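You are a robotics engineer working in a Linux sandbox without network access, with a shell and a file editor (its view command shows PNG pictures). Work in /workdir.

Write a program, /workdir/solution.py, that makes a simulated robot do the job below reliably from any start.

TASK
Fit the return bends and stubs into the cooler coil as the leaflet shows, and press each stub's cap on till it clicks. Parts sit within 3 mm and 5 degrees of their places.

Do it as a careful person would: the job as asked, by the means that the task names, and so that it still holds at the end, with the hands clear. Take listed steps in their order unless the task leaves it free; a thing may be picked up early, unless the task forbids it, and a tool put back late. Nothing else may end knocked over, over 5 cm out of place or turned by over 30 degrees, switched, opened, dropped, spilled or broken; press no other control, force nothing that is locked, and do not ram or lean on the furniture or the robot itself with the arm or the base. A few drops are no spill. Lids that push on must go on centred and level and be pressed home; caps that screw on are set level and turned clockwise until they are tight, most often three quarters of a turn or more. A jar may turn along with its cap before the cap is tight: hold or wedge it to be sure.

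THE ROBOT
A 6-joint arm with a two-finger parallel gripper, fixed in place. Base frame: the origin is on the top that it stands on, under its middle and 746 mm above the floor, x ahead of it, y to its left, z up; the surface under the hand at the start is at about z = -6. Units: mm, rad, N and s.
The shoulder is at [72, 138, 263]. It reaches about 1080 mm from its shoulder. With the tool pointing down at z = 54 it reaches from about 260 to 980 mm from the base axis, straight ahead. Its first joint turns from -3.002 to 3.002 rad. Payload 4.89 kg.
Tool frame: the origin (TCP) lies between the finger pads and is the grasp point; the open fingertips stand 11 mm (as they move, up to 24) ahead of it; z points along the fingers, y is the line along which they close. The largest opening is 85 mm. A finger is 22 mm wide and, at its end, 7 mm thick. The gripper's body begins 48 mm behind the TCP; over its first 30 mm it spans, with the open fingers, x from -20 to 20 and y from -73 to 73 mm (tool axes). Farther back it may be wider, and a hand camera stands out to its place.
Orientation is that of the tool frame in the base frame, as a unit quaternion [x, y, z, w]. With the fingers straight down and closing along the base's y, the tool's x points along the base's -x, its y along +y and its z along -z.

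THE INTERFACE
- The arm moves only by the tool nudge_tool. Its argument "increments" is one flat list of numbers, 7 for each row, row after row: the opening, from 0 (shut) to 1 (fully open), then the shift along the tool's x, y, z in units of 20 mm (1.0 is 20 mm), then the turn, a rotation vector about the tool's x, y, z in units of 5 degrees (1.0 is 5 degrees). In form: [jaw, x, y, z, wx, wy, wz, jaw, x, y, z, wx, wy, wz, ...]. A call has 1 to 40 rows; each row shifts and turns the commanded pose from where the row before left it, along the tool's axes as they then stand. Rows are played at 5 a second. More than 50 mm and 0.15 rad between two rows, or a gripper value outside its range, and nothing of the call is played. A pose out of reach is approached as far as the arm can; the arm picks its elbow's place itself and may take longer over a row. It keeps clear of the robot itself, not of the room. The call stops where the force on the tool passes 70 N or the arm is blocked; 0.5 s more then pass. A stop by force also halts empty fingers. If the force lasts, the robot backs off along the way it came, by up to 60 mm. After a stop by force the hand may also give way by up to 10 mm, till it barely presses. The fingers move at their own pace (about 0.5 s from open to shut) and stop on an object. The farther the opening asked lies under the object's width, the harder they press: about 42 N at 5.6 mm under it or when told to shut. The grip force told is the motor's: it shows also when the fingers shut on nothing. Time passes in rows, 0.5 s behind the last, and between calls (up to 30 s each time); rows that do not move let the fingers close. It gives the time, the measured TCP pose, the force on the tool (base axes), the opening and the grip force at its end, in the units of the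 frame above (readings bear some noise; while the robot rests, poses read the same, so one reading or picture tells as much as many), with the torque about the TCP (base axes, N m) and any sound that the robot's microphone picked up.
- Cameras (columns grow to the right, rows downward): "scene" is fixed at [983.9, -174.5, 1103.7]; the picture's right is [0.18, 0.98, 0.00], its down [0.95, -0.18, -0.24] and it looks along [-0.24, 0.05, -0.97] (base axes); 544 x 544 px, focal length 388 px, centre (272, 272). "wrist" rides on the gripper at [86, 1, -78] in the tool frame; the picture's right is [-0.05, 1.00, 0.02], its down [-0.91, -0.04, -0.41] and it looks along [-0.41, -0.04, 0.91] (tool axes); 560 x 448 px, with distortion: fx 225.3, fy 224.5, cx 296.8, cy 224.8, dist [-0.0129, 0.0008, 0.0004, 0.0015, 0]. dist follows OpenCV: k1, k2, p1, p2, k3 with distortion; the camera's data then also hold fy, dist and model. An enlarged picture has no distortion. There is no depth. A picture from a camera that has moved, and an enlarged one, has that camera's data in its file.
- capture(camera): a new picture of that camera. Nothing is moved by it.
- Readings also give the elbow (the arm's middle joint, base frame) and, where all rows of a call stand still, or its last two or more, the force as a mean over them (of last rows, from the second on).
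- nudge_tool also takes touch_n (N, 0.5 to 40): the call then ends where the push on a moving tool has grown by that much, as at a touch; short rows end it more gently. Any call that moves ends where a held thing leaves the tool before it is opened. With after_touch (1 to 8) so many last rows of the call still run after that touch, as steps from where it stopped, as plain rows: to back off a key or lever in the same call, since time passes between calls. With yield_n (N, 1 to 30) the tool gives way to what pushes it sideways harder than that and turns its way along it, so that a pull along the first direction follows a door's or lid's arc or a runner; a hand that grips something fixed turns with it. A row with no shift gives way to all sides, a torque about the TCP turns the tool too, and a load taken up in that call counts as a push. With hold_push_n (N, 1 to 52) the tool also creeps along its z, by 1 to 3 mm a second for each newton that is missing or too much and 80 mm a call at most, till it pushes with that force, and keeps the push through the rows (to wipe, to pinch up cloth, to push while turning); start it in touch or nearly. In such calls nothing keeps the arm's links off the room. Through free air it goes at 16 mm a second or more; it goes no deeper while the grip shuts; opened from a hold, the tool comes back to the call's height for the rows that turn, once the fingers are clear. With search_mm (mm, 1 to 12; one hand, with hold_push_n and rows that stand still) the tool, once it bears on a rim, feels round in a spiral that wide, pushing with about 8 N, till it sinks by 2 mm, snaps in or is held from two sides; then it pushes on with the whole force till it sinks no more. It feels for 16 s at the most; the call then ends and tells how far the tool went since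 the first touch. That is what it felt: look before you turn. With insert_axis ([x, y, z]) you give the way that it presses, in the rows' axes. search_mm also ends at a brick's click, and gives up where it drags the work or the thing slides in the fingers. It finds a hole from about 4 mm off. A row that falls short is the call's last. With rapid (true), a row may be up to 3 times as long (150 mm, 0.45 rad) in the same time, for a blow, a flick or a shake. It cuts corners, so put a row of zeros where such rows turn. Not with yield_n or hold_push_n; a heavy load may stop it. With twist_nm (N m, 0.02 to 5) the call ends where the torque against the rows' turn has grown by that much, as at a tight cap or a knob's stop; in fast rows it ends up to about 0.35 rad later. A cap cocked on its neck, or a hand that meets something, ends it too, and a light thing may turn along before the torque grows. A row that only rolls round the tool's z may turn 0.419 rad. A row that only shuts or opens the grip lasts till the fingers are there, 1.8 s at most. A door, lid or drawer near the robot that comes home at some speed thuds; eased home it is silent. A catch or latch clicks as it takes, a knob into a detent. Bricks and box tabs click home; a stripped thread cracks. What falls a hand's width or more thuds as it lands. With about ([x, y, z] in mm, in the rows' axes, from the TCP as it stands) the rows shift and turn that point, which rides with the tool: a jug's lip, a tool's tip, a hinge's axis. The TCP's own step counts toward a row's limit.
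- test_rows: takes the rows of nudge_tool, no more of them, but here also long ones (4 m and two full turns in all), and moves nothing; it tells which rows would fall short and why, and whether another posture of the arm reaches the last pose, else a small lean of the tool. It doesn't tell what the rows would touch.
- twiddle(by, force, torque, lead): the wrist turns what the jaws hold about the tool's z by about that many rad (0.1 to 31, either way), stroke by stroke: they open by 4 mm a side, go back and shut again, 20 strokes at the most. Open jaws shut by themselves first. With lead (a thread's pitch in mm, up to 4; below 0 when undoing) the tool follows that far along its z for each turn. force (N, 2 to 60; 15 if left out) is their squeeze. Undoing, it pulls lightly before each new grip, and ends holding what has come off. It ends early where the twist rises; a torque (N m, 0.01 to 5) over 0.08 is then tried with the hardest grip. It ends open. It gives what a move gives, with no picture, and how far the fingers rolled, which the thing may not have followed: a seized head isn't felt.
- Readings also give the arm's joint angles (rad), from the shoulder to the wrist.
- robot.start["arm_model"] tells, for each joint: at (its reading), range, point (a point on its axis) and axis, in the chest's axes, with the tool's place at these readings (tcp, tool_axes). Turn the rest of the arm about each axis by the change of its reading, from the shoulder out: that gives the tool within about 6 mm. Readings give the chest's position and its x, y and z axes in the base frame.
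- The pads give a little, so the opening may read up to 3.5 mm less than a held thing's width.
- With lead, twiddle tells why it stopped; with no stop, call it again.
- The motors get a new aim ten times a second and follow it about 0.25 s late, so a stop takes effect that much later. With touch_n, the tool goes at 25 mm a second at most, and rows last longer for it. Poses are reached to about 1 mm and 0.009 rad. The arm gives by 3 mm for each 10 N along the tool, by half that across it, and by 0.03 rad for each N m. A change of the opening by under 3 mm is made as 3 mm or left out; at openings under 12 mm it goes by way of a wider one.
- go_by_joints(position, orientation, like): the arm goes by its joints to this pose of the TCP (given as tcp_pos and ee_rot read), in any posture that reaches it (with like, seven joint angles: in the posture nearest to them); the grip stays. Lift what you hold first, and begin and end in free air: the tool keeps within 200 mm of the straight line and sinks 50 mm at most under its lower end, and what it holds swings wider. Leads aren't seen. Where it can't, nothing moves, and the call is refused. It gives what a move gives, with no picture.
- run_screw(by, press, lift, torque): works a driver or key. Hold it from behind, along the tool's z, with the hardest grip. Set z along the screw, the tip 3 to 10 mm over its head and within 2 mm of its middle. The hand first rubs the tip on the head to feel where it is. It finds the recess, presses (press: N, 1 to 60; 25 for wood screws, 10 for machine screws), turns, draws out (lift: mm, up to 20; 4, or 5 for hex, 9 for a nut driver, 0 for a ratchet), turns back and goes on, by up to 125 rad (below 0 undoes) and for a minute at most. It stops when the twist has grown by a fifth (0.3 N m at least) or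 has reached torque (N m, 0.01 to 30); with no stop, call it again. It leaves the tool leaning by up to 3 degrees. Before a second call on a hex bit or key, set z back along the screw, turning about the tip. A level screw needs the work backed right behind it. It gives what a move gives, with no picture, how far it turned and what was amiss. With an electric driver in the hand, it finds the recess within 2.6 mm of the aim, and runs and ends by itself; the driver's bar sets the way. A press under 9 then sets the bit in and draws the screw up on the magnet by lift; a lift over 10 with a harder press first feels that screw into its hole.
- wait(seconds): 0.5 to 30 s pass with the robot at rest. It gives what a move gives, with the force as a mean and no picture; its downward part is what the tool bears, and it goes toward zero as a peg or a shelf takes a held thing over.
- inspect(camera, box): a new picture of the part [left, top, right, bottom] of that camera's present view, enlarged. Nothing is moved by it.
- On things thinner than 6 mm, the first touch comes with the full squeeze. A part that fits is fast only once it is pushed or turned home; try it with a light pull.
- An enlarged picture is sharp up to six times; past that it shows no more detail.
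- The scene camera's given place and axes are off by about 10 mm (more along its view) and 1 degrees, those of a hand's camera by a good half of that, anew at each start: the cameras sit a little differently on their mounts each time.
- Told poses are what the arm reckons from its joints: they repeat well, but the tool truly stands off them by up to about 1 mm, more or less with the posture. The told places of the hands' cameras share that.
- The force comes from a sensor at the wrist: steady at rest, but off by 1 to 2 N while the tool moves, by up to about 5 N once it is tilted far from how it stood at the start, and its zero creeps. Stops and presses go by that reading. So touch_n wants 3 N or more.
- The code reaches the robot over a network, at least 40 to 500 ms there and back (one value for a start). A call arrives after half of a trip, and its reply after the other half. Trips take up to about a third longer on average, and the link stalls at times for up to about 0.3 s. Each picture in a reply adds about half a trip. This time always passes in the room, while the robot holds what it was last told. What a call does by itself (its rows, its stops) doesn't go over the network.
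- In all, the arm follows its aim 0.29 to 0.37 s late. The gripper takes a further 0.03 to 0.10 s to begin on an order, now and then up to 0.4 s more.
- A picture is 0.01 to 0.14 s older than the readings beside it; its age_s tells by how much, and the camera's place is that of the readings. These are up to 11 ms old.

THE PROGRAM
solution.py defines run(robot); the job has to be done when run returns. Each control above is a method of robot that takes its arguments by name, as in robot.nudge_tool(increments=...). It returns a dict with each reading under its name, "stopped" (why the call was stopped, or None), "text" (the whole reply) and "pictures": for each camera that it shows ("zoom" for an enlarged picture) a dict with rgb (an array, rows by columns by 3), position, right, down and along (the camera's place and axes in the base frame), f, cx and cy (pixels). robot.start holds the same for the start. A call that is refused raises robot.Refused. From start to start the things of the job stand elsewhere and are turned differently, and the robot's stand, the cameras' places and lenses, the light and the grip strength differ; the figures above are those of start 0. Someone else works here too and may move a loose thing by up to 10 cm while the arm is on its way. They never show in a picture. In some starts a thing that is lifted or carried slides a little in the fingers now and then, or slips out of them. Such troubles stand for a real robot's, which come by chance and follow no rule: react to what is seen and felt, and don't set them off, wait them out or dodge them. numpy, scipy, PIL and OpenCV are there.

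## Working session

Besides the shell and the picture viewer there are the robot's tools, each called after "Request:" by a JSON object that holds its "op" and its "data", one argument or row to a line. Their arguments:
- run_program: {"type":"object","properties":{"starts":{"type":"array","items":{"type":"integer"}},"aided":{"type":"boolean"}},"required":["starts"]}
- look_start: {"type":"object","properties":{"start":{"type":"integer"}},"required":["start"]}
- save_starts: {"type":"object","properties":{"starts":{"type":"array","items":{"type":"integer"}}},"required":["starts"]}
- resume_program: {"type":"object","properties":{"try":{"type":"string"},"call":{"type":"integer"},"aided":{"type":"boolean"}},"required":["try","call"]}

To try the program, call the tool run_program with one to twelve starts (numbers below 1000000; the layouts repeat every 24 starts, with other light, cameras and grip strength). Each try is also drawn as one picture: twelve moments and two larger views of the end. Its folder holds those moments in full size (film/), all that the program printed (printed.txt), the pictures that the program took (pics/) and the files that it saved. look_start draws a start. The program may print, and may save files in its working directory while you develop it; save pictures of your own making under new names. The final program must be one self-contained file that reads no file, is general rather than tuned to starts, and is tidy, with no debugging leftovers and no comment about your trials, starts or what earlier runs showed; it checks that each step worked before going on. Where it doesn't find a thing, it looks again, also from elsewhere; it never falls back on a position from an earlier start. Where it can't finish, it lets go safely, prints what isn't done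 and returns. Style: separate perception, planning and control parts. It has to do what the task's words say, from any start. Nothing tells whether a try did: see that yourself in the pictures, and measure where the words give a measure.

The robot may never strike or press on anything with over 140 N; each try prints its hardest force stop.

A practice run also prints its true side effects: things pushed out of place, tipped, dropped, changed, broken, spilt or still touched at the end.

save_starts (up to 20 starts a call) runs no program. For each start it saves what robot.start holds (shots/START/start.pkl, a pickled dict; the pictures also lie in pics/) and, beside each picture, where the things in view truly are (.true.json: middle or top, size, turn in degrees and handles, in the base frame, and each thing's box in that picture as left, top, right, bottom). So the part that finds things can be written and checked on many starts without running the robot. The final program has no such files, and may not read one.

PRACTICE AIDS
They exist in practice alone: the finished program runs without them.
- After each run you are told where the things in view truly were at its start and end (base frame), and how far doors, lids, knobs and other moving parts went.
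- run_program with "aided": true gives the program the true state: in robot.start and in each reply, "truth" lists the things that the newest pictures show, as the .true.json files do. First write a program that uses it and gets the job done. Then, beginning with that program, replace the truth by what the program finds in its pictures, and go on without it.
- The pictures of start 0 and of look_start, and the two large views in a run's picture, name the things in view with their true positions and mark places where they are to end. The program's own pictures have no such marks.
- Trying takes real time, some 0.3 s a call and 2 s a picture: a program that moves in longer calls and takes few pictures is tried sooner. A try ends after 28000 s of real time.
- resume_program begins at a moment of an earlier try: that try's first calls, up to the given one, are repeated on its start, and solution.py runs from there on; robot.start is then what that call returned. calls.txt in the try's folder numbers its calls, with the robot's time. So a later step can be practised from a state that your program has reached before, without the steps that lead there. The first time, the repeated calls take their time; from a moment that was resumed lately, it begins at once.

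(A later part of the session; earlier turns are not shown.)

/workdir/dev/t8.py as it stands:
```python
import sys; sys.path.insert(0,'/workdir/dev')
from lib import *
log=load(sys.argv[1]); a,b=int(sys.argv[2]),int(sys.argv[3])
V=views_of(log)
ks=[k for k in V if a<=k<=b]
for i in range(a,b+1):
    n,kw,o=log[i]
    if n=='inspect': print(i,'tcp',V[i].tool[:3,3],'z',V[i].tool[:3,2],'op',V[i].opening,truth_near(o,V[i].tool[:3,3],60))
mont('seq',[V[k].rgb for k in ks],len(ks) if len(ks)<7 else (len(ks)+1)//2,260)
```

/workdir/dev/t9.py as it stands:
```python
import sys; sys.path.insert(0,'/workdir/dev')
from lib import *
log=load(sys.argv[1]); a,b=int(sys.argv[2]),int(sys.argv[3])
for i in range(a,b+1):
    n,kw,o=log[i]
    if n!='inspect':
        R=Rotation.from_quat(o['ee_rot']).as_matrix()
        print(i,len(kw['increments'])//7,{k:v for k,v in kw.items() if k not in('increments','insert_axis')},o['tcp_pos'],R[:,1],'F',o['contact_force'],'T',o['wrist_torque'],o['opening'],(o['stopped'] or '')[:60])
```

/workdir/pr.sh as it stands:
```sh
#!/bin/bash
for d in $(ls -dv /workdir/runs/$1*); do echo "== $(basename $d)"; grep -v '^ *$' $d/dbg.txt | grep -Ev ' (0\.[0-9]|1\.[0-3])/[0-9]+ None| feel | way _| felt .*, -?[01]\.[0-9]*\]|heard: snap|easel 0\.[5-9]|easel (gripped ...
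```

Request:
{"op": "run_program", "data": {
  "starts": [96,97,98,100,101,102,109,111,112,115,116,117],
  "aided": true
}}

```text
start 96: the program ran to its end; ended at 1035 s after 680 calls; force stops 0; side effects: none; picture: runs/023_start96/film.png
truly, at the start (base frame, mm): long return bend middle [769.0, 356.0, 22.0], turned 146.0 degrees; short return bend middle [299.0, -38.0, 22.0], turned -105.0 degrees; short return bend middle [489.0, 82.0, 22.0], turned -120.0 degrees; short return bend middle [396.0, -382.0, 22.0], turned -4.0 degrees; long return bend middle [353.0, -49.0, 22.0], turned -95.0 degrees; short return bend middle [899.0, 357.0, 22.0], turned 95.0 degrees; short return bend middle [510.0, -322.0, 22.0], turned 49.0 degrees; short return bend middle [633.0, -207.0, 22.0], turned 20.0 degrees; long return bend middle [835.0, -25.0, 22.0], turned -122.0 degrees; short copper stub middle [965.0, 70.0, 24.0], turned -165.0 degrees; long copper stub middle [915.0, 216.0, 45.0], turned -154.0 degrees; red stub cap middle [678.0, 291.0, 2.0], turned 164.0 degrees; blue stub cap middle [587.0, 150.0, 2.0], turned 162.0 degrees; coil leaflet middle [431.0, 279.0, 130.0], turned 46.0 degrees; bend rack middle [854.0, 166.0, 3.0], turned 58.0 degrees; bend rack middle [443.0, -212.0, 3.0], turned 40.0 degrees
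truly, at the end (base frame, mm): long return bend middle [556.0, -23.0, 107.0], turned 175.0 degrees; short return bend middle [678.0, -88.0, 107.0], turned 40.0 degrees; short return bend middle [570.0, -79.0, 107.0], turned 131.0 degrees; short return bend middle [579.0, 29.0, 107.0], turned 41.0 degrees; long return bend middle [629.0, -29.0, 107.0], turned -95.0 degrees; short return bend middle [657.0, 96.0, 107.0], turned 40.0 degrees; short return bend middle [726.0, 53.0, 107.0], turned 130.0 degrees; short return bend middle [687.0, 21.0, 107.0], turned -49.0 degrees; long return bend middle [700.0, -35.0, 107.0], turned 175.0 degrees; short copper stub middle [620.0, -137.0, 109.0], turned 179.0 degrees; long copper stub middle [776.0, -5.0, 125.0], turned -169.0 degrees; red stub cap middle [620.0, -137.0, 136.0], turned 45.0 degrees; blue stub cap middle [776.0, -5.0, 167.0], turned 177.0 degrees

start 97: the program ran to its end; ended at 1255 s after 732 calls; force stops 0; side effects: none; picture: runs/023_start97/film.png
truly, at the start (base frame, mm): long return bend middle [914.0, -132.0, 33.0], turned -3.0 degrees; short return bend middle [602.0, -537.0, 28.0], turned 55.0 degrees; short return bend middle [459.0, -209.0, 28.0], turned -159.0 degrees; short return bend middle [350.0, -197.0, 28.0], turned 166.0 degrees; long return bend middle [918.0, 103.0, 28.0], turned -89.0 degrees; short return bend middle [511.0, -582.0, 33.0], turned -138.0 degrees; short return bend middle [325.0, -535.0, 28.0], turned 100.0 degrees; short return bend middle [263.0, -349.0, 28.0], turned -16.0 degrees; long return bend middle [865.0, -274.0, 28.0], turned 27.0 degrees; short copper stub middle [1070.0, -39.0, 31.0], turned 103.0 degrees; long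 copper stub middle [983.0, -3.0, 51.0], turned -155.0 degrees; red stub cap middle [777.0, -103.0, 8.0], turned 88.0 degrees; blue stub cap middle [644.0, -119.0, 8.0], turned -50.0 degrees; coil leaflet middle [523.0, 88.0, 125.0], turned 55.0 degrees; bend rack middle [501.0, -458.0, 9.0], turned 42.0 degrees
truly, at the end (base frame, mm): long return bend middle [679.0, -269.0, 112.0], turned -93.0 degrees; short return bend middle [623.0, -320.0, 112.0], turned 132.0 degrees; short return bend middle [704.0, -144.0, 112.0], turned -138.0 degrees; short return bend middle [731.0, -325.0, 112.0], turned -138.0 degrees; long return bend middle [608.0, -265.0, 112.0], turned -3.0 degrees; short return bend middle [774.0, -183.0, 112.0], turned 132.0 degrees; short return bend middle [736.0, -217.0, 112.0], turned 132.0 degrees; short return bend middle [629.0, -212.0, 112.0], turned 42.0 degrees; long return bend middle [751.0, -272.0, 112.0], turned -3.0 degrees; short copper stub middle [675.0, -377.0, 115.0], turned 57.0 degrees; long copper stub middle [825.0, -240.0, 130.0], turned -173.0 degrees; red stub cap middle [675.0, -377.0, 141.0], turned -47.0 degrees; blue stub cap middle [825.0, -240.0, 172.0], turned -33.0 degrees

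start 98: the program ran to its end; ended at 1619 s after 1145 calls; force stops 0; side effects: none; picture: runs/023_start98/film.png
truly, at the start (base frame, mm): long return bend middle [888.0, -59.0, 22.0], turned 127.0 degrees; short return bend middle [356.0, -285.0, 19.0], turned -162.0 degrees; short return bend middle [546.0, -455.0, 24.0], turned -124.0 degrees; short return bend middle [326.0, -583.0, 19.0], turned -130.0 degrees; long return bend middle [564.0, -91.0, 19.0], turned 86.0 degrees; short return bend middle [461.0, -447.0, 24.0], turned -142.0 degrees; short return bend middle [583.0, -176.0, 19.0], turned -150.0 degrees; short return bend middle [245.0, -411.0, 19.0], turned -11.0 degrees; long return bend middle [1086.0, -51.0, 19.0], turned 36.0 degrees; short copper stub middle [747.0, -65.0, 22.0], turned 137.0 degrees; long copper stub middle [969.0, -108.0, 42.0], turned 119.0 degrees; red stub cap middle [1009.0, -20.0, 0.0], turned -154.0 degrees; blue stub cap middle [696.0, -87.0, 0.0], turned 11.0 degrees; coil leaflet middle [403.0, -1.0, 116.0], turned 42.0 degrees; die set leaflet middle [216.0, 359.0, 116.0], turned -160.0 degrees
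truly, at the end (base frame, mm): long return bend middle [738.0, -302.0, 102.0], turned 176.0 degrees; short return bend middle [716.0, -353.0, 102.0], turned -140.0 degrees; short return bend middle [724.0, -247.0, 102.0], turned 131.0 degrees; short return bend middle [762.0, -215.0, 102.0], turned -49.0 degrees; long return bend middle [668.0, -296.0, 102.0], turned 86.0 degrees; short return bend middle [695.0, -175.0, 102.0], turned 40.0 degrees; short return bend middle [611.0, -345.0, 102.0], turned 131.0 degrees; short return bend middle [619.0, -240.0, 102.0], turned 41.0 degrees; long return bend middle [597.0, -291.0, 102.0], turned 176.0 degrees; short copper stub middle [660.0, -402.0, 104.0], turned 106.0 degrees; long copper stub middle [811.0, -272.0, 119.0], turned -54.0 degrees; red stub cap middle [660.0, -402.0, 130.0], turned 131.0 degrees; blue stub cap middle [811.0, -272.0, 160.0], turned 47.0 degrees

start 100: the program ran to its end; ended at 920 s after 642 calls; force stops 0; side effects: none; picture: runs/023_start100/film.png
truly, at the start (base frame, mm): long return bend middle [437.0, -140.0, 24.0], turned 59.0 degrees; short return bend middle [881.0, -402.0, 27.0], turned 92.0 degrees; short return bend middle [896.0, -510.0, 24.0], turned -79.0 degrees; short return bend middle [686.0, -366.0, 24.0], turned -90.0 degrees; long return bend middle [368.0, 10.0, 24.0], turned 39.0 degrees; short return bend middle [957.0, -232.0, 24.0], turned 144.0 degrees; short return bend middle [849.0, -128.0, 24.0], turned -104.0 degrees; short return bend middle [795.0, -378.0, 29.0], turned 27.0 degrees; long return bend middle [423.0, 307.0, 24.0], turned 86.0 degrees; short copper stub middle [353.0, 181.0, 27.0], turned -82.0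 degrees; long copper stub middle [447.0, 173.0, 46.0], turned 139.0 degrees; red stub cap middle [509.0, -196.0, 6.0], turned -43.0 degrees; blue stub cap middle [373.0, -179.0, 6.0], turned 144.0 degrees
truly, at the end (base frame, mm): long return bend middle [661.0, -122.0, 104.0], turned 175.0 degrees; short return bend middle [584.0, -30.0, 104.0], turned -140.0 degrees; short return bend middle [544.0, -94.0, 104.0], turned -50.0 degrees; short return bend middle [707.0, -177.0, 104.0], turned 40.0 degrees; long return bend middle [667.0, -54.0, 104.0], turned -95.0 degrees; short return bend middle [716.0, -75.0, 104.0], turned 130.0 degrees; short return bend middle [606.0, -168.0, 104.0], turned -50.0 degrees; short return bend middle [614.0, -67.0, 104.0], turned 39.0 degrees; long return bend middle [655.0, -189.0, 104.0], turned -95.0 degrees; short copper stub middle [762.0, -131.0, 106.0], turned -108.0 degrees; long copper stub middle [639.0, 16.0, 121.0], turned 119.0 degrees; red stub cap middle [762.0, -131.0, 131.0], turned -100.0 degrees; blue stub cap middle [639.0, 16.0, 160.0], turned -95.0 degrees

start 101: the program ran to its end; ended at 958 s after 678 calls; force stops 0; side effects: none; picture: runs/023_start101/film.png
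truly, at the start (base frame, mm): long return bend middle [839.0, 84.0, 20.0], turned -82.0 degrees; short return bend middle [427.0, -322.0, 21.0], turned 110.0 degrees; short return bend middle [486.0, -288.0, 21.0], turned 107.0 degrees; short return bend middle [567.0, -592.0, 21.0], turned -148.0 degrees; long return bend middle [865.0, -125.0, 25.0], turned 130.0 degrees; short return bend middle [645.0, -520.0, 21.0], turned 58.0 degrees; short return bend middle [820.0, -329.0, 21.0], turned 62.0 degrees; short return bend middle [475.0, -648.0, 21.0], turned 13.0 degrees; long return bend middle [950.0, -151.0, 25.0], turned -94.0 degrees; short copper stub middle [900.0, -233.0, 23.0], turned -106.0 degrees; long copper stub middle [970.0, -34.0, 42.0], turned 148.0 degrees; red stub cap middle [668.0, -109.0, 2.0], turned 160.0 degrees; blue stub cap middle [1056.0, 22.0, 2.0], turned 155.0 degrees; coil leaflet middle [528.0, 52.0, 121.0], turned 44.0 degrees
truly, at the end (base frame, mm): long return bend middle [686.0, -284.0, 99.0], turned -92.0 degrees; short return bend middle [638.0, -232.0, 99.0], turned -138.0 degrees; short return bend middle [634.0, -333.0, 99.0], turned 133.0 degrees; short return bend middle [773.0, -203.0, 99.0], turned -48.0 degrees; long return bend middle [619.0, -282.0, 99.0], turned 178.0 degrees; short return bend middle [738.0, -236.0, 99.0], turned 133.0 degrees; short return bend middle [735.0, -337.0, 99.0], turned -137.0 degrees; short return bend middle [707.0, -167.0, 99.0], turned 43.0 degrees; long return bend middle [754.0, -287.0, 99.0], turned -2.0 degrees; short copper stub middle [683.0, -385.0, 102.0], turned 179.0 degrees; long copper stub middle [822.0, -255.0, 116.0], turned 134.0 degrees; red stub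 cap middle [683.0, -385.0, 127.0], turned 175.0 degrees; blue stub cap middle [822.0, -255.0, 155.0], turned 125.0 degrees

start 102: the program ran to its end; ended at 1219 s after 673 calls; force stops 0; side effects: none; picture: runs/023_start102/film.png
truly, at the start (base frame, mm): long return bend middle [951.0, 117.0, 18.0], turned -140.0 degrees; short return bend middle [483.0, -276.0, 18.0], turned 72.0 degrees; short return bend middle [359.0, -8.0, 18.0], turned 64.0 degrees; short return bend middle [480.0, -138.0, 23.0], turned 66.0 degrees; long return bend middle [730.0, 402.0, 18.0], turned 44.0 degrees; short return bend middle [265.0, -155.0, 21.0], turned 10.0 degrees; short return bend middle [509.0, 106.0, 18.0], turned 134.0 degrees; short return bend middle [334.0, -291.0, 18.0], turned -94.0 degrees; long return bend middle [992.0, 336.0, 18.0], turned 113.0 degrees; short copper stub middle [878.0, 241.0, 26.0], turned 154.0 degrees; long copper stub middle [850.0, 178.0, 40.0], turned -167.0 degrees; red stub cap middle [518.0, 164.0, 0.0], turned -43.0 degrees; blue stub cap middle [735.0, 345.0, 0.0], turned 126.0 degrees; coil leaflet middle [396.0, 291.0, 132.0], turned 28.0 degrees
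truly, at the end (base frame, mm): long return bend middle [547.0, 17.0, 95.0], turned 176.0 degrees; short return bend middle [636.0, 126.0, 95.0], turned -138.0 degrees; short return bend middle [567.0, 65.0, 95.0], turned 41.0 degrees; short return bend middle [665.0, 59.0, 95.0], turned -49.0 degrees; long return bend middle [613.0, 12.0, 95.0], turned -94.0 degrees; short return bend middle [659.0, -40.0, 95.0], turned -139.0 degrees; short return bend middle [560.0, -33.0, 95.0], turned 132.0 degrees; short return bend middle [700.0, 89.0, 95.0], turned -49.0 degrees; long return bend middle [678.0, 8.0, 95.0], turned 176.0 degrees; short copper stub middle [606.0, -86.0, 98.0], turned 140.0 degrees; long copper stub middle [746.0, 37.0, 112.0], turned 178.0 degrees; red stub cap middle [606.0, -86.0, 122.0], turned -55.0 degrees; blue stub cap middle [746.0, 37.0, 150.0], turned 35.0 degrees

start 109: the program ran to its end; ended at 1320 s after 707 calls; force stops 0; side effects: none; picture: runs/023_start109/film.png
truly, at the start (base frame, mm): long return bend middle [887.0, 249.0, 21.0], turned 179.0 degrees; short return bend middle [689.0, -402.0, 21.0], turned -105.0 degrees; short return bend middle [312.0, -381.0, 21.0], turned -35.0 degrees; short return bend middle [567.0, -236.0, 24.0], turned -1.0 degrees; long return bend middle [702.0, 63.0, 21.0], turned -54.0 degrees; short return bend middle [465.0, -516.0, 21.0], turned -31.0 degrees; short return bend middle [521.0, -569.0, 21.0], turned -92.0 degrees; short return bend middle [477.0, -189.0, 21.0], turned 26.0 degrees; long return bend middle [1067.0, -6.0, 21.0], turned -128.0 degrees; short copper stub middle [683.0, 11.0, 24.0], turned 165.0 degrees; long copper stub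 middle [982.0, 96.0, 43.0], turned 82.0 degrees; red stub cap middle [528.0, -127.0, 3.0], turned -135.0 degrees; blue stub cap middle [776.0, 118.0, 3.0], turned -170.0 degrees; coil leaflet middle [488.0, 105.0, 138.0], turned 50.0 degrees; die set leaflet middle [163.0, 415.0, 138.0], turned -135.0 degrees
truly, at the end (base frame, mm): long return bend middle [713.0, -168.0, 101.0], turned 91.0 degrees; short return bend middle [763.0, -117.0, 101.0], turned -45.0 degrees; short return bend middle [764.0, -218.0, 101.0], turned 46.0 degrees; short return bend middle [663.0, -220.0, 101.0], turned -44.0 degrees; long return bend middle [781.0, -168.0, 101.0], turned 1.0 degrees; short return bend middle [728.0, -50.0, 101.0], turned 46.0 degrees; short return bend middle [797.0, -83.0, 101.0], turned -44.0 degrees; short return bend middle [662.0, -118.0, 101.0], turned 45.0 degrees; long return bend middle [646.0, -169.0, 101.0], turned -179.0 degrees; short copper stub middle [714.0, -270.0, 103.0], turned 164.0 degrees; long copper stub middle [848.0, -133.0, 117.0], turned 51.0 degrees; red stub cap middle [714.0, -270.0, 128.0], turned -135.0 degrees; blue stub cap middle [848.0, -133.0, 157.0], turned 160.0 degrees

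start 111: the program ran to its end; ended at 1825 s after 1017 calls; force stops 0; side effects: coil bend8 on the floor; picture: runs/023_start111/film.png
truly, at the start (base frame, mm): long return bend middle [800.0, 202.0, 17.0], turned -135.0 degrees; short return bend middle [295.0, -439.0, 17.0], turned -9.0 degrees; short return bend middle [466.0, -249.0, 17.0], turned -42.0 degrees; short return bend middle [522.0, -381.0, 22.0], turned -135.0 degrees; long return bend middle [1108.0, 29.0, 17.0], turned -40.0 degrees; short return bend middle [528.0, -187.0, 17.0], turned 67.0 degrees; short return bend middle [780.0, -324.0, 17.0], turned -15.0 degrees; short return bend middle [360.0, -283.0, 17.0], turned 43.0 degrees; long return bend middle [1077.0, -59.0, 17.0], turned -155.0 degrees; short copper stub middle [926.0, 163.0, 19.0], turned -28.0 degrees; long copper stub middle [945.0, 1.0, 38.0], turned 170.0 degrees; red stub cap middle [571.0, -130.0, -1.0], turned -177.0 degrees; blue stub cap middle [808.0, 73.0, -1.0], turned -23.0 degrees; coil leaflet middle [435.0, -15.0, 125.0], turned 48.0 degrees; bend rack middle [517.0, -436.0, 0.0], turned 41.0 degrees
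truly, at the end (base frame, mm): long return bend middle [758.0, -219.0, 94.0], turned 178.0 degrees; short return bend middle [645.0, -166.0, 94.0], turned 42.0 degrees; short return bend middle [713.0, -103.0, 94.0], turned 43.0 degrees; short return bend middle [777.0, -138.0, 94.0], turned -47.0 degrees; long return bend middle [627.0, -215.0, 94.0], turned -2.0 degrees; short return bend middle [743.0, -170.0, 94.0], turned 133.0 degrees; short return bend middle [641.0, -264.0, 94.0], turned -47.0 degrees; short return bend middle [740.0, -268.0, 94.0], turned -136.0 degrees; long return bend middle [993.0, -2.0, -742.0], turned 81.0 degrees; short copper stub middle [689.0, -315.0, 96.0], turned -73.0 degrees; long copper stub middle [825.0, -189.0, 110.0], turned 155.0 degrees; red stub cap middle [689.0, -315.0, 120.0], turned -164.0 degrees; blue stub cap middle [825.0, -189.0, 148.0], turned -52.0 degrees

start 112: the program did not end by itself; ended at 146 s after 116 calls; force stops 0; side effects: none; picture: runs/023_start112/film.png
truly, at the start (base frame, mm): long return bend middle [1026.0, 187.0, 23.0], turned -25.0 degrees; short return bend middle [362.0, 17.0, 23.0], turned -155.0 degrees; short return bend middle [306.0, -53.0, 23.0], turned -53.0 degrees; short return bend middle [366.0, -204.0, 28.0], turned -17.0 degrees; long return bend middle [467.0, 19.0, 23.0], turned -78.0 degrees; short return bend middle [194.0, -127.0, 23.0], turned -131.0 degrees; short return bend middle [631.0, -208.0, 23.0], turned -138.0 degrees; short return bend middle [370.0, -369.0, 23.0], turned 36.0 degrees; long return bend middle [793.0, 225.0, 23.0], turned 44.0 degrees; short copper stub middle [803.0, -40.0, 26.0], turned 43.0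 degrees; long copper stub middle [918.0, 154.0, 45.0], turned -8.0 degrees; red stub cap middle [592.0, 208.0, 4.0], turned 112.0 degrees; blue stub cap middle [734.0, 245.0, 4.0], turned 166.0 degrees; coil leaflet middle [421.0, 278.0, 135.0], turned 37.0 degrees
truly, at the end (base frame, mm): long return bend middle [1026.0, 187.0, 23.0], turned -25.0 degrees; short return bend middle [362.0, 17.0, 23.0], turned -155.0 degrees; short return bend middle [306.0, -53.0, 23.0], turned -53.0 degrees; short return bend middle [366.0, -204.0, 28.0], turned -17.0 degrees; long return bend middle [467.0, 19.0, 23.0], turned -78.0 degrees; short return bend middle [194.0, -127.0, 23.0], turned -131.0 degrees; short return bend middle [631.0, -208.0, 23.0], turned -138.0 degrees; short return bend middle [370.0, -369.0, 23.0], turned 36.0 degrees; long return bend middle [793.0, 225.0, 23.0], turned 44.0 degrees; short copper stub middle [803.0, -40.0, 26.0], turned 43.0 degrees; long copper stub middle [918.0, 154.0, 45.0], turned -8.0 degrees; red stub cap middle [592.0, 208.0, 4.0], turned 112.0 degrees; blue stub cap middle [734.0, 245.0, 4.0], turned 166.0 degrees; bend rack middle [857.0, 106.0, 5.0], turned 40.0 degrees

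start 115: the program ran to its end; ended at 1148 s after 629 calls; force stops 0; side effects: none; picture: runs/023_start115/film.png
truly, at the start (base frame, mm): long return bend middle [339.0, 271.0, 23.0], turned 161.0 degrees; short return bend middle [817.0, -89.0, 23.0], turned 26.0 degrees; short return bend middle [660.0, -311.0, 23.0], turned -148.0 degrees; short return bend middle [921.0, -111.0, 23.0], turned -64.0 degrees; long return bend middle [465.0, -90.0, 23.0], turned 114.0 degrees; short return bend middle [726.0, -408.0, 23.0], turned -101.0 degrees; short return bend middle [498.0, -191.0, 23.0], turned -118.0 degrees; short return bend middle [723.0, 57.0, 23.0], turned -23.0 degrees; long return bend middle [654.0, 139.0, 23.0], turned -31.0 degrees; short copper stub middle [387.0, 102.0, 30.0], turned -150.0 degrees; long copper stub middle [454.0, 218.0, 44.0], turned -12.0 degrees; red stub cap middle [310.0, -1.0, 4.0], turned 41.0 degrees; blue stub cap middle [414.0, -17.0, 4.0], turned 145.0 degrees; coil leaflet middle [399.0, -309.0, 129.0], turned 137.0 degrees
truly, at the end (base frame, mm): long return bend middle [665.0, 8.0, 100.0], turned 92.0 degrees; short return bend middle [620.0, -109.0, 100.0], turned -43.0 degrees; short return bend middle [616.0, -10.0, 100.0], turned -133.0 degrees; short return bend middle [716.0, -6.0, 100.0], turned -43.0 degrees; long return bend middle [670.0, -123.0, 100.0], turned 92.0 degrees; short return bend middle [582.0, 22.0, 100.0], turned 48.0 degrees; short return bend middle [719.0, -105.0, 100.0], turned -133.0 degrees; short return bend middle [551.0, -45.0, 100.0], turned -43.0 degrees; long return bend middle [668.0, -58.0, 100.0], turned 2.0 degrees; short copper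 stub middle [767.0, -54.0, 103.0], turned -166.0 degrees; long copper stub middle [630.0, 74.0, 117.0], turned -27.0 degrees; red stub cap middle [767.0, -54.0, 127.0], turned 40.0 degrees; blue stub cap middle [630.0, 74.0, 155.0], turned 67.0 degrees

start 116: the program did not end by itself; ended at 203 s after 122 calls; force stops 0; side effects: none; picture: runs/023_start116/film.png
truly, at the start (base frame, mm): long return bend middle [915.0, -103.0, 28.0], turned -164.0 degrees; short return bend middle [354.0, -390.0, 23.0], turned -64.0 degrees; short return bend middle [568.0, -204.0, 23.0], turned 45.0 degrees; short return bend middle [655.0, -390.0, 23.0], turned -61.0 degrees; long return bend middle [720.0, 10.0, 23.0], turned 75.0 degrees; short return bend middle [415.0, -609.0, 23.0], turned -54.0 degrees; short return bend middle [345.0, -499.0, 23.0], turned 116.0 degrees; short return bend middle [427.0, -185.0, 23.0], turned -177.0 degrees; long return bend middle [870.0, 138.0, 23.0], turned 159.0 degrees; short copper stub middle [858.0, -162.0, 30.0], turned -151.0 degrees; long copper stub middle [973.0, -44.0, 45.0], turned 164.0 degrees; red stub cap middle [970.0, 130.0, 5.0], turned 25.0 degrees; blue stub cap middle [823.0, 34.0, 5.0], turned -38.0 degrees; bend rack middle [517.0, -477.0, 5.0], turned 55.0 degrees
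truly, at the end (base frame, mm): long return bend middle [915.0, -103.0, 28.0], turned -164.0 degrees; short return bend middle [354.0, -390.0, 23.0], turned -64.0 degrees; short return bend middle [568.0, -204.0, 23.0], turned 45.0 degrees; short return bend middle [655.0, -390.0, 23.0], turned -61.0 degrees; long return bend middle [720.0, 10.0, 23.0], turned 75.0 degrees; short return bend middle [415.0, -609.0, 23.0], turned -54.0 degrees; short return bend middle [345.0, -499.0, 23.0], turned 116.0 degrees; short return bend middle [427.0, -185.0, 23.0], turned -177.0 degrees; long return bend middle [870.0, 138.0, 23.0], turned 159.0 degrees; short copper stub middle [858.0, -162.0, 30.0], turned -151.0 degrees; long copper stub middle [973.0, -44.0, 45.0], turned 164.0 degrees; red stub cap middle [970.0, 130.0, 5.0], turned 25.0 degrees; blue stub cap middle [823.0, 34.0, 5.0], turned -38.0 degrees; bend rack middle [914.0, -67.0, 5.0], turned 22.0 degrees

start 117: the program ran to its end; ended at 1294 s after 833 calls; force stops 0; side effects: none; picture: runs/023_start117/film.png
truly, at the start (base frame, mm): long return bend middle [926.0, 249.0, 23.0], turned 37.0 degrees; short return bend middle [581.0, -83.0, 23.0], turned 14.0 degrees; short return bend middle [503.0, -194.0, 23.0], turned 131.0 degrees; short return bend middle [424.0, -350.0, 23.0], turned -69.0 degrees; long return bend middle [689.0, -43.0, 23.0], turned -111.0 degrees; short return bend middle [521.0, -279.0, 23.0], turned -138.0 degrees; short return bend middle [670.0, -392.0, 28.0], turned 47.0 degrees; short return bend middle [576.0, -515.0, 26.0], turned 2.0 degrees; long return bend middle [1080.0, 103.0, 23.0], turned -108.0 degrees; short copper stub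 middle [902.0, -157.0, 26.0], turned -106.0 degrees; long copper stub middle [963.0, 46.0, 45.0], turned 72.0 degrees; red stub cap middle [775.0, 93.0, 5.0], turned -158.0 degrees; blue stub cap middle [701.0, 32.0, 5.0], turned 174.0 degrees; coil leaflet middle [448.0, 41.0, 138.0], turned 51.0 degrees
truly, at the end (base frame, mm): long return bend middle [791.0, -183.0, 102.0], turned 3.0 degrees; short return bend middle [772.0, -133.0, 102.0], turned -42.0 degrees; short return bend middle [804.0, -98.0, 102.0], turned 137.0 degrees; short return bend middle [777.0, -234.0, 102.0], turned 48.0 degrees; long return bend middle [657.0, -190.0, 102.0], turned -178.0 degrees; short return bend middle [671.0, -139.0, 102.0], turned -133.0 degrees; short return bend middle [676.0, -239.0, 102.0], turned 138.0 degrees; short return bend middle [734.0, -68.0, 102.0], turned 48.0 degrees; long return bend middle [724.0, -186.0, 102.0], turned 93.0 degrees; short copper stub middle [730.0, -287.0, 105.0], turned -103.0 degrees; long copper stub middle [857.0, -146.0, 119.0], turned 61.0 degrees; red stub cap middle [730.0, -287.0, 129.0], turned 172.0 degrees; blue stub cap middle [857.0, -146.0, 158.0], turned 174.0 degrees
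```

```bash
cd /workdir; for s in 112 116; do ls -la runs/023_start$s | head -20; tail -n 20 runs/023_start$s/printed.txt; tail -3 runs/023_start$s/calls.txt; done; ./pr.sh 023 60; grep -c "heard: snap'\]  " runs/023*/dbg.txt | tr '\n' ' '; free -m
```

```text
total 1392
drwxr-xr-x  4 agent agent    4096 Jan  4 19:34 .
drwxr-xr-x 32 agent agent    4096 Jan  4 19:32 ..
-rw-r--r--  1 agent agent    2363 Jan  1  1970 calls.txt
-rw-r--r--  1 agent agent       0 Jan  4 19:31 dbg.txt
drwxr-xr-x  2 agent agent    4096 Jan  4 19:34 film
-rw-r--r--  1 agent agent 1267121 Jan  1  1970 film.png
drwxr-xr-x  2 agent agent    4096 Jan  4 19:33 pics
-rw-r--r--  1 agent agent       0 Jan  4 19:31 printed.txt
-rw-r--r--  1 agent agent  132271 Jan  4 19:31 solution.py
114 145.3 s nudge_tool
115 146.2 s nudge_tool
116 146.2 s inspect
total 1300
drwxr-xr-x  4 agent agent    4096 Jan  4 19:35 .
drwxr-xr-x 32 agent agent    4096 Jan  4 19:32 ..
-rw-r--r--  1 agent agent    2514 Jan  1  1970 calls.txt
-rw-r--r--  1 agent agent       0 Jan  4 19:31 dbg.txt
drwxr-xr-x  2 agent agent    4096 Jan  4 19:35 film
-rw-r--r--  1 agent agent 1172867 Jan  1  1970 film.png
drwxr-xr-x  2 agent agent    4096 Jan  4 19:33 pics
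-rw-r--r--  1 agent agent       0 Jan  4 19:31 printed.txt
-rw-r--r--  1 agent agent  132271 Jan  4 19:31 solution.py
120 201.4 s nudge_tool
121 202.6 s nudge_tool
122 203.0 s inspect
== 023_start96
#429 plan short bend [299, -38, 22] 1.7/23 0.8/30
#446 set down [257.72, -379.61, 22.53]
All parts are fitted.
== 023_start97
   #276 [] stopped in row 14: the held thing left the tool [351.5, -407.4, 83.6]
#287 rescan [351, -407, 83] [3, 6, 1, 1, 1, 1]short bend[ 390 -551    8] m0.85 t90
#299 examined short bend [390.5, -551.58, 7.82] 0.96 tilt 91.17 moved 0.69
#299 plan short bend [390, -551, 7] None None
#312 set down [201.09, -519.81, 7.91]
#339  felt [0.9, -1.01, 6.32]
#371 examined short bend [201.16, -519.57, 7.9] 0.96 tilt 91.43 moved 0.95
#371 plan short bend [201, -519, 7] 7.6/38 3.3/38
#389 set down [201.91, -519.67, 27.67]
#633 plan red cap [777, -102, 8] 1.3/45 1.4/45
#693  felt [-4.29, -1.0, 13.14]
All parts are fitted.
== 023_start98
#59 shift easel 0 [464.48, -69.73, -8.53, 0.73, 394.68] (array([466.22, -63.34,  -8.53,   1.01, 394.68]), True)
#153 survey [3, 6, 1, 1, 1, 1]long stub[ 968 -108   39] m0.64 t0
#161 plan long bend [1086, -51, 18] 1.9/30 1.5/38
#179 set down [815.43, 82.78, 18.82]
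#555 examined long stub [969.07, -108.79, 40.83] 0.79 tilt 0.62 moved 2.18
#580  felt [5.48, -1.76, 9.18]
#591  felt [-5.33, -0.77, -10.61]
#601 examined long stub [810.43, -271.71, 119.05] 0.05 tilt 0.52 moved 0.67
Looking again: the long stub does not sit right.
#611 rescan [968, -108, 39] [3, 6, 0, 1, 1, 1]
#659 survey [3, 6, 1, 1, 1, 1]long stub[ 769 -270   74] m0.94 t89
#671 examined long stub [769.42, -271.53, 74.06] 0.87 tilt 90.88 moved 1.65
#671 plan long stub [769, -271, 74] None None
#671 clearing [('long bend', array([ 737, -301,  101]))]
#679 plan long bend [737, -301, 101] None 0.6/0
#695 set down [739.88, 19.53, 18.61]
#709 examined long stub [769.42, -271.44, 74.1] 0.88 tilt 89.79 moved 0.59
#709 plan long stub [769, -271, 74] None None
#731 set down [806.8, 134.18, -0.77]
#786 examined long stub [806.99, 137.16, -0.37] 0.97 tilt 89.68 moved 3.23
#786 plan long stub [806, 137, 0] 2.1/38 1.8/38
#880 pressed [1.68, -1.46, -0.59] [-7.1, 3.7, 49.1] []
#902 pressed [1.48, -0.86, -0.39] [-8.1, 2.7, 52.8] []
The blue cap does not click: turning its stub over.
#911 plan blue cap [810, -272, 159] None 0.2/0
#925 set down [619.53, -47.44, -0.37]
#935 plan long stub [810, -271, 118] None 1.7/52
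#950 set down [726.7, 7.58, 0.11]
#964 examined long stub [726.25, 7.02, -0.51] 0.97 tilt 90.02 moved 0.97
#964 plan long stub [726, 7, 0] None None
#982 set down [319.58, -334.47, 37.08]
All parts are fitted.
== 023_start100
#484  felt [-3.24, 1.69, -2.6]
#519 confirm 0.5 12 [0.0, 1.26, 0.0]
All parts are fitted.
== 023_start101
#116 survey [3, 6, 1, 1, 1, 1]long stub[969 -33  41] m0.69 t0
#240 plan short bend [819, -329, 20] 2.3/7 1.8/15
#257 set down [320.59, -379.35, 20.76]
#537 examined long stub [969.69, -34.47, 42.04] 0.79 tilt 0.59 moved 1.64
All parts are fitted.
== 023_start102
#116 survey [3, 6, 1, 1, 1, 1]long stub[849 177  39] m0.68 t0 short stub[877 241  24] m0.63 t3
#124 plan long bend [992, 335, 18] 3.1/38 2.5/38
#138 set down [597.96, 215.85, 19.37]
#486 examined long stub [850.13, 177.56, 39.29] 0.72 tilt 0.66 moved 0.94
#535 examined short stub [878.05, 241.06, 25.44] 0.74 tilt 1.36 moved 2.39
All parts are fitted.
== 023_start109
#157 plan long bend [1066, -6, 20] None None
#175 shift easel 0 [569.91, 34.97, -5.13, 0.87, 454.97] (array([ 5.2761e+02,  8.5610e+01, -5.1300e+00,  1.7000e-01,  4.5497e+02]), True)
   #463 [] stopped in row 11: the held thing left the tool [452.5, -240.2, 70.9]
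All parts are fitted.
== 023_start111
#116 survey [3, 6, 1, 1, 1, 1]long stub[945  -2  37] m0.67 t1
#133 rescan [945, -2, 37] [3, 6, 1, 1, 1, 1]long stub[946   0  38] m0.69 t1
#141 plan long bend [1108, 26, 17] 4.3/38 3.3/38
   #153 [] stopped in row 2: the held thing left the tool [1067.2, 46.5, 35.3]
Looking again: the long bend slipped out of the fingers.
#165 rescan [1067, 47, 58] [2, 6, 1, 1, 1, 1]
#173 plan long bend [1076, -60, 17] 1.6/30 1.8/38
   #174 ['heard: thud, thud, thud']  [1026.5, -78.2, 82.9]
#175 confirm 0.04 115 [-0.0, 0.28, -0.03]
Looking again: the long bend is not where it was.
#186 rescan [1077, -61, 17] [2, 6, 1, 1, 1, 1]long bend[ 994 -160    0] m0.88 t89
#198 examined long bend [994.74, -160.16, -1.01] 0.94 tilt 91.35 moved 0.83
#207 rescan [945, 0, 37] [2, 6, 1, 1, 1, 1]long bend[ 994 -160   -1] m0.94 t91
#219 examined long bend [995.16, -160.19, -1.22] 0.94 tilt 91.34 moved 0.52
#219 plan long bend [995, -160, -1] None None
#236 set down [371.66, -581.19, -2.17]
#284 examined long bend [370.97, -581.82, -0.72] 0.91 tilt 90.52 moved 2.84
#284 plan long bend [370, -581, 0] None None
#299 set down [372.61, -581.32, -0.89]
#313 examined long bend [372.5, -580.64, -1.02] 0.97 tilt 90.56 moved 0.73
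#313 plan long bend [372, -580, -1] None None
#326 set down [372.27, -581.48, -1.37]
#340 examined long bend [372.23, -581.33, -0.87] 0.96 tilt 90.72 moved 0.97
#340 plan long bend [372, -581, 0] None None
#354 set down [366.29, -587.65, -0.73]
#368 examined long bend [366.08, -587.05, -0.82] 0.92 tilt 90.92 moved 0.88
#368 plan long bend [366, -587, 0] None None
#384 set down [366.23, -587.17, -0.97]
#398 examined long bend [365.65, -587.14, -0.77] 0.96 tilt 90.12 moved 1.1
#398 plan long bend [365, -587, 0] 7.5/30 3.4/30
#412 set down [365.6, -587.03, 17.76]
#422 examined long bend [366.75, -586.62, 17.28] 0.97 tilt 0.04 moved 3.25
#498 survey [2, 6, 1, 1, 1, 1]
#546 survey [2, 6, 1, 1, 1, 1]
#594 survey [2, 6, 1, 1, 1, 1]
#642 survey [2, 6, 1, 1, 1, 1]
#859 examined long stub [945.84, -0.7, 38.49] 0.78 tilt 1.71 moved 1.39
Not fitted: long bend
== 023_start112
== 023_start115
#268 plan short bend [723, 56, 23] 2.0/7 1.8/23
#475  felt [5.63, 0.7, -2.71]
All parts are fitted.
== 023_start116
== 023_start117
#124 plan long bend [689, -42, 22] 1.9/15 1.4/15
#139 set down [782.25, 224.67, 22.23]
#166 plan long bend [1080, 103, 22] None None
#184 shift easel 0 [531.62, -25.47, -3.67, 0.9, 448.63] (array([ 4.7677e+02,  1.2235e+02, -3.6700e+00,  6.0000e-02,  4.4863e+02]), True)
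#211 plan long bend [1080, 103, 22] 1.9/30 1.2/30
#232 set down [411.14, -498.53, 24.79]
   #419 [] stopped in row 6: the held thing left the tool [666.0, -27.2, 89.6]
#430 rescan [666, -27, 89] [3, 6, 1, 1, 1, 1]short bend[ 424 -349   22] m0.55 t0
   #520 [] stopped in row 40: the held thing left the tool [674.6, -27.0, 91.2]
#531 rescan [674, -27, 91] [3, 6, 1, 1, 1, 1]short bend[ 424 -349   22] m0.55 t0
#652 confirm: unseen
#655 confirm 0.41 24 [-0.01, -0.04, -0.01]
All parts are fitted.
runs/023_start100/dbg.txt:2 runs/023_start101/dbg.txt:2 runs/023_start102/dbg.txt:2 runs/023_start109/dbg.txt:2 runs/023_start111/dbg.txt:2 runs/023_start112/dbg.txt:0 runs/023_start115/dbg.txt:2 runs/023_start116/dbg.txt:0 runs/023_start117/dbg.txt:2 runs/023_start96/dbg.txt:2 runs/023_start97/dbg.txt:2 runs/023_start98/dbg.txt:2                total        used        free      shared  buff/cache   available
Mem:            3984         371        3047          13         803        3613
Swap:              0           0           0
```

View /workdir/v/seq.png

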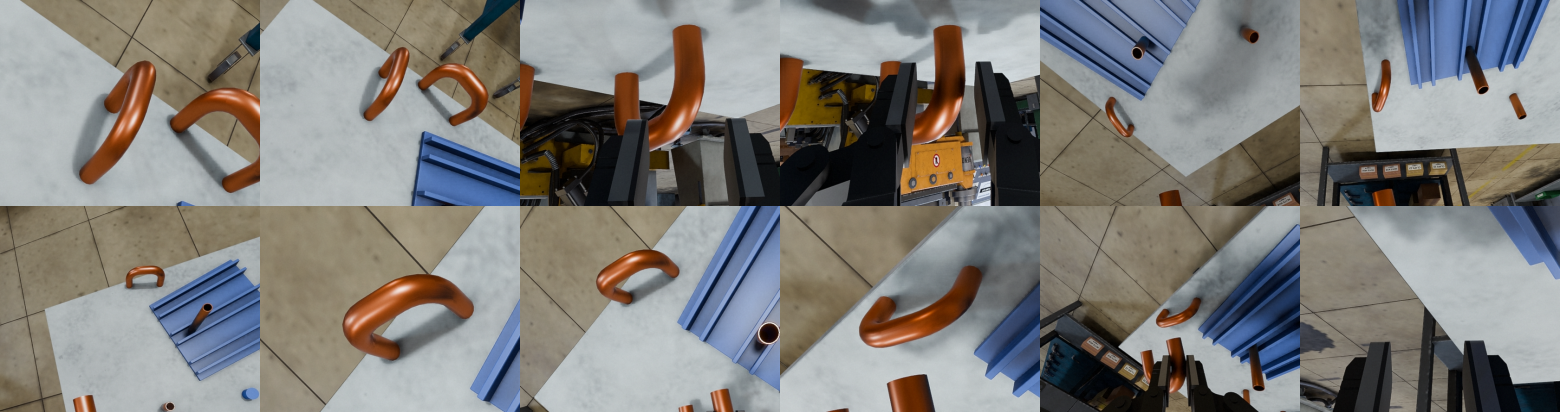

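```bash
cd /workdir; python dev/t8.py 023_start98 556 592 | cut -c1-170; python dev/t9.py 023_start98 570 592 | cut -c1-170; cp v/seq.png v/s1.png; echo; python dev/t8.py 022_start103 536 560 | cut -c1-170; python dev/t8.py 023_start115 455 476 | cut -c1-170; python dev/t8.py 023_start100 465 485 | cut -c1-170;  python dev/t8.py 023_start97 675 700 | cut -c1-170
```

```text
562 tcp [ 968.4 -108.4  129.6] z [ 0.   -0.01 -1.  ] op 27.5 []
565 tcp [ 969.2 -108.6   84.4] z [ 0.   -0.01 -1.  ] op 27.5 [('long copper stub', [969, -108, 42], 119.0, 0)]
568 tcp [ 969.4 -108.3  108. ] z [ 0. -0. -1.] op 15.5 [('long copper stub', [969, -108, 65], 119.0, 0)]
571 tcp [ 811.  -271.7  191.5] z [-0.01 -0.01 -1.  ] op 15.5 [('long copper stub', [811, -271, 148], 104.0, 1)]
582 tcp [ 814.8 -274.1  186.3] z [-0.05  0.03 -1.  ] op 15.2 [('long copper stub', [811, -272, 144], 105.0, 8)]
570 1 {} [811.0, -271.7, 191.5] [ 0.49  0.87 -0.01] F [-1.1, 0.4, -0.3] T [-0.03, -0.12, 0.02] 15.5 
572 2 {} [810.1, -271.0, 181.5] [ 0.49  0.87 -0.01] F [-0.7, 0.3, -0.6] T [-0.04, -0.09, 0.0] 15.5 
573 1 {} [811.0, -271.8, 182.4] [ 0.5   0.87 -0.01] F [-0.6, 0.1, -0.6] T [0.0, -0.08, 0.0] 15.5 
574 1 {} [810.1, -272.0, 182.3] [0.49 0.87 0.  ] F [-0.7, 0.4, -0.8] T [-0.03, -0.09, 0.0] 15.5 
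575 1 {} [811.0, -272.7, 183.0] [ 0.5   0.87 -0.02] F [-0.5, 0.3, -0.7] T [-0.02, -0.06, 0.01] 15.5 
576 1 {} [810.1, -272.4, 182.5] [ 0.5   0.87 -0.01] F [-0.8, 0.3, -0.3] T [0.0, -0.09, 0.0] 15.5 
577 1 {} [810.8, -272.5, 182.4] [ 0.49  0.87 -0.01] F [-1.0, 0.0, -0.5] T [0.03, -0.13, 0.0] 15.5 
578 17 {'touch_n': 4} [810.8, -272.2, 174.1] [ 0.5   0.87 -0.01] F [-0.8, 0.2, 0.1] T [-0.03, -0.14, 0.02] 15.5 stopped in row 9: the force on the tool changed by as much
579 2 {} [810.8, -272.2, 174.1] [ 0.5   0.87 -0.01] F [-0.7, 0.7, 0.1] T [-0.08, -0.1, 0.01] 15.5 
580 5 {'hold_push_n': 10, 'search_mm': 5} [816.0, -274.0, 172.8] [ 0.5   0.86 -0.  ] F [-0.1, 0.9, 6.1] T [0.2, 0.0, -0.01] 15.2 
581 4 {} [814.8, -274.1, 186.3] [ 0.5   0.86 -0.  ] F [-0.5, 0.4, -0.8] T [-0.02, -0.07, -0.03] 15.2 
583 2 {} [809.4, -271.7, 179.1] [ 0.49  0.87 -0.01] F [-0.7, 0.2, -0.5] T [0.02, -0.08, -0.01] 15.2 
584 1 {} [810.4, -272.8, 181.7] [ 0.5   0.87 -0.01] F [-0.9, 0.4, -0.4] T [-0.07, -0.11, 0.0] 15.2 
585 1 {} [810.3, -271.7, 181.5] [ 0.5   0.87 -0.  ] F [-0.8, 0.3, -0.8] T [-0.02, -0.12, 0.0] 15.2 
586 1 {} [811.1, -271.8, 183.3] [ 0.5   0.87 -0.01] F [-0.9, 0.2, -1.1] T [0.02, -0.09, -0.03] 15.2 
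587 1 {} [810.0, -272.0, 181.9] [ 0.5   0.86 -0.01] F [-1.2, 0.0, -0.9] T [0.05, -0.13, -0.02] 15.2 
588 1 {} [811.0, -272.0, 182.9] [ 0.49  0.87 -0.  ] F [-0.8, -0.2, -0.8] T [0.08, -0.12, 0.0] 15.2 
589 17 {'touch_n': 4} [810.9, -271.9, 173.3] [ 0.49  0.87 -0.  ] F [-0.7, -0.1, 0.1] T [0.04, -0.11, -0.01] 15.2 stopped in row 10: the force on the tool changed by as mu
590 2 {} [810.9, -272.0, 173.3] [ 0.49  0.87 -0.  ] F [-1.2, -0.1, -0.1] T [0.05, -0.14, -0.01] 15.2 
591 5 {'hold_push_n': 14, 'search_mm': 5} [805.3, -272.8, 153.0] [0.5  0.86 0.  ] F [-1.2, 0.4, 0.8] T [0.0, -0.13, -0.01] 15.2 stopped in row 5: it sank and bears again,
592 2 {} [805.3, -272.8, 152.9] [0.5  0.86 0.  ] F [-1.1, 0.2, -0.4] T [0.03, -0.15, -0.01] 28.0 

538 tcp [863.8 112.9 123.7] z [ 0.   -0.01 -1.  ] op 26.8 []
540 tcp [863.9 113.   79.1] z [ 0. -0. -1.] op 26.8 [('long copper stub', [864, 113, 39], -161.0, 0)]
543 tcp [863.7 113.2 103. ] z [ 0. -0. -1.] op 14.8 [('long copper stub', [864, 113, 63], -161.0, 0)]
546 tcp [707.2 -62.4 183.5] z [-0.02  0.01 -1.  ] op 14.8 [('long copper stub', [707, -62, 143], -176.0, 1)]
557 tcp [712.9 -61.5 176.2] z [-0.06  0.03 -1.  ] op 14.4 [('long copper stub', [711, -61, 137], -179.0, 4)]
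456 tcp [598.5 281.8 134.6] z [-0.24 -0.07 -0.97] op 27.5 []
457 tcp [598.5 281.8 134.6] z [-0.24 -0.07 -0.97] op 27.5 []
460 tcp [453.9 217.6 129.3] z [-0.01  0.   -1.  ] op 27.5 []
462 tcp [454.1 217.6  84.3] z [-0.01  0.   -1.  ] op 27.5 [('long copper stub', [454, 218, 44], -12.0, 0)]
465 tcp [454.  217.8 107.8] z [-0.01  0.   -1.  ] op 14.8 [('long copper stub', [454, 218, 67], -12.0, 0)]
468 tcp [629.5  73.2 189.6] z [-0.02 -0.01 -1.  ] op 14.8 [('long copper stub', [629, 73, 149], -27.0, 1)]
465 tcp [541.1 295.6 125.4] z [-0.15 -0.24 -0.96] op 27.6 []
469 tcp [448.1 172.3 132.1] z [ 0.    0.01 -1.  ] op 27.6 []
472 tcp [447.8 172.5  87. ] z [-0.01 -0.   -1.  ] op 27.6 [('long copper stub', [447, 173, 46], 139.0, 0)]
475 tcp [447.7 172.5 110.8] z [-0.01 -0.   -1.  ] op 14.8 [('long copper stub', [447, 172, 70], 139.0, 0)]
478 tcp [638.   16.  193.5] z [-0.02 -0.01 -1.  ] op 14.8 [('long copper stub', [637, 16, 152], 124.0, 1)]
675 tcp [703.7 -54.6 118.7] z [ 0.05 -0.14 -0.99] op 0.0 []
676 tcp [703.7 -54.6 118.7] z [ 0.05 -0.14 -0.99] op 0.0 []
680 tcp [ 632.  -106.5   70.6] z [ 0.2  -0.2  -0.96] op 33.9 []
682 tcp [ 641.3 -115.5   27.6] z [ 0.2  -0.2  -0.96] op 33.9 [('blue stub cap', [644, -119, 8], -50.0, 0)]
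685 tcp [ 641.2 -114.9   51.6] z [ 0.19 -0.2  -0.96] op 21.8 [('blue stub cap', [645, -119, 32], -50.0, 1)]
688 tcp [ 820.5 -238.   219.4] z [ 0.26 -0.14 -0.96] op 21.8 [('blue stub cap', [825, -241, 202], -34.0, 4)]
695 tcp [ 817.4 -238.9  216. ] z [ 0.26 -0.14 -0.96] op 21.8 [('blue stub cap', [822, -242, 198], -34.0, 4)]
```

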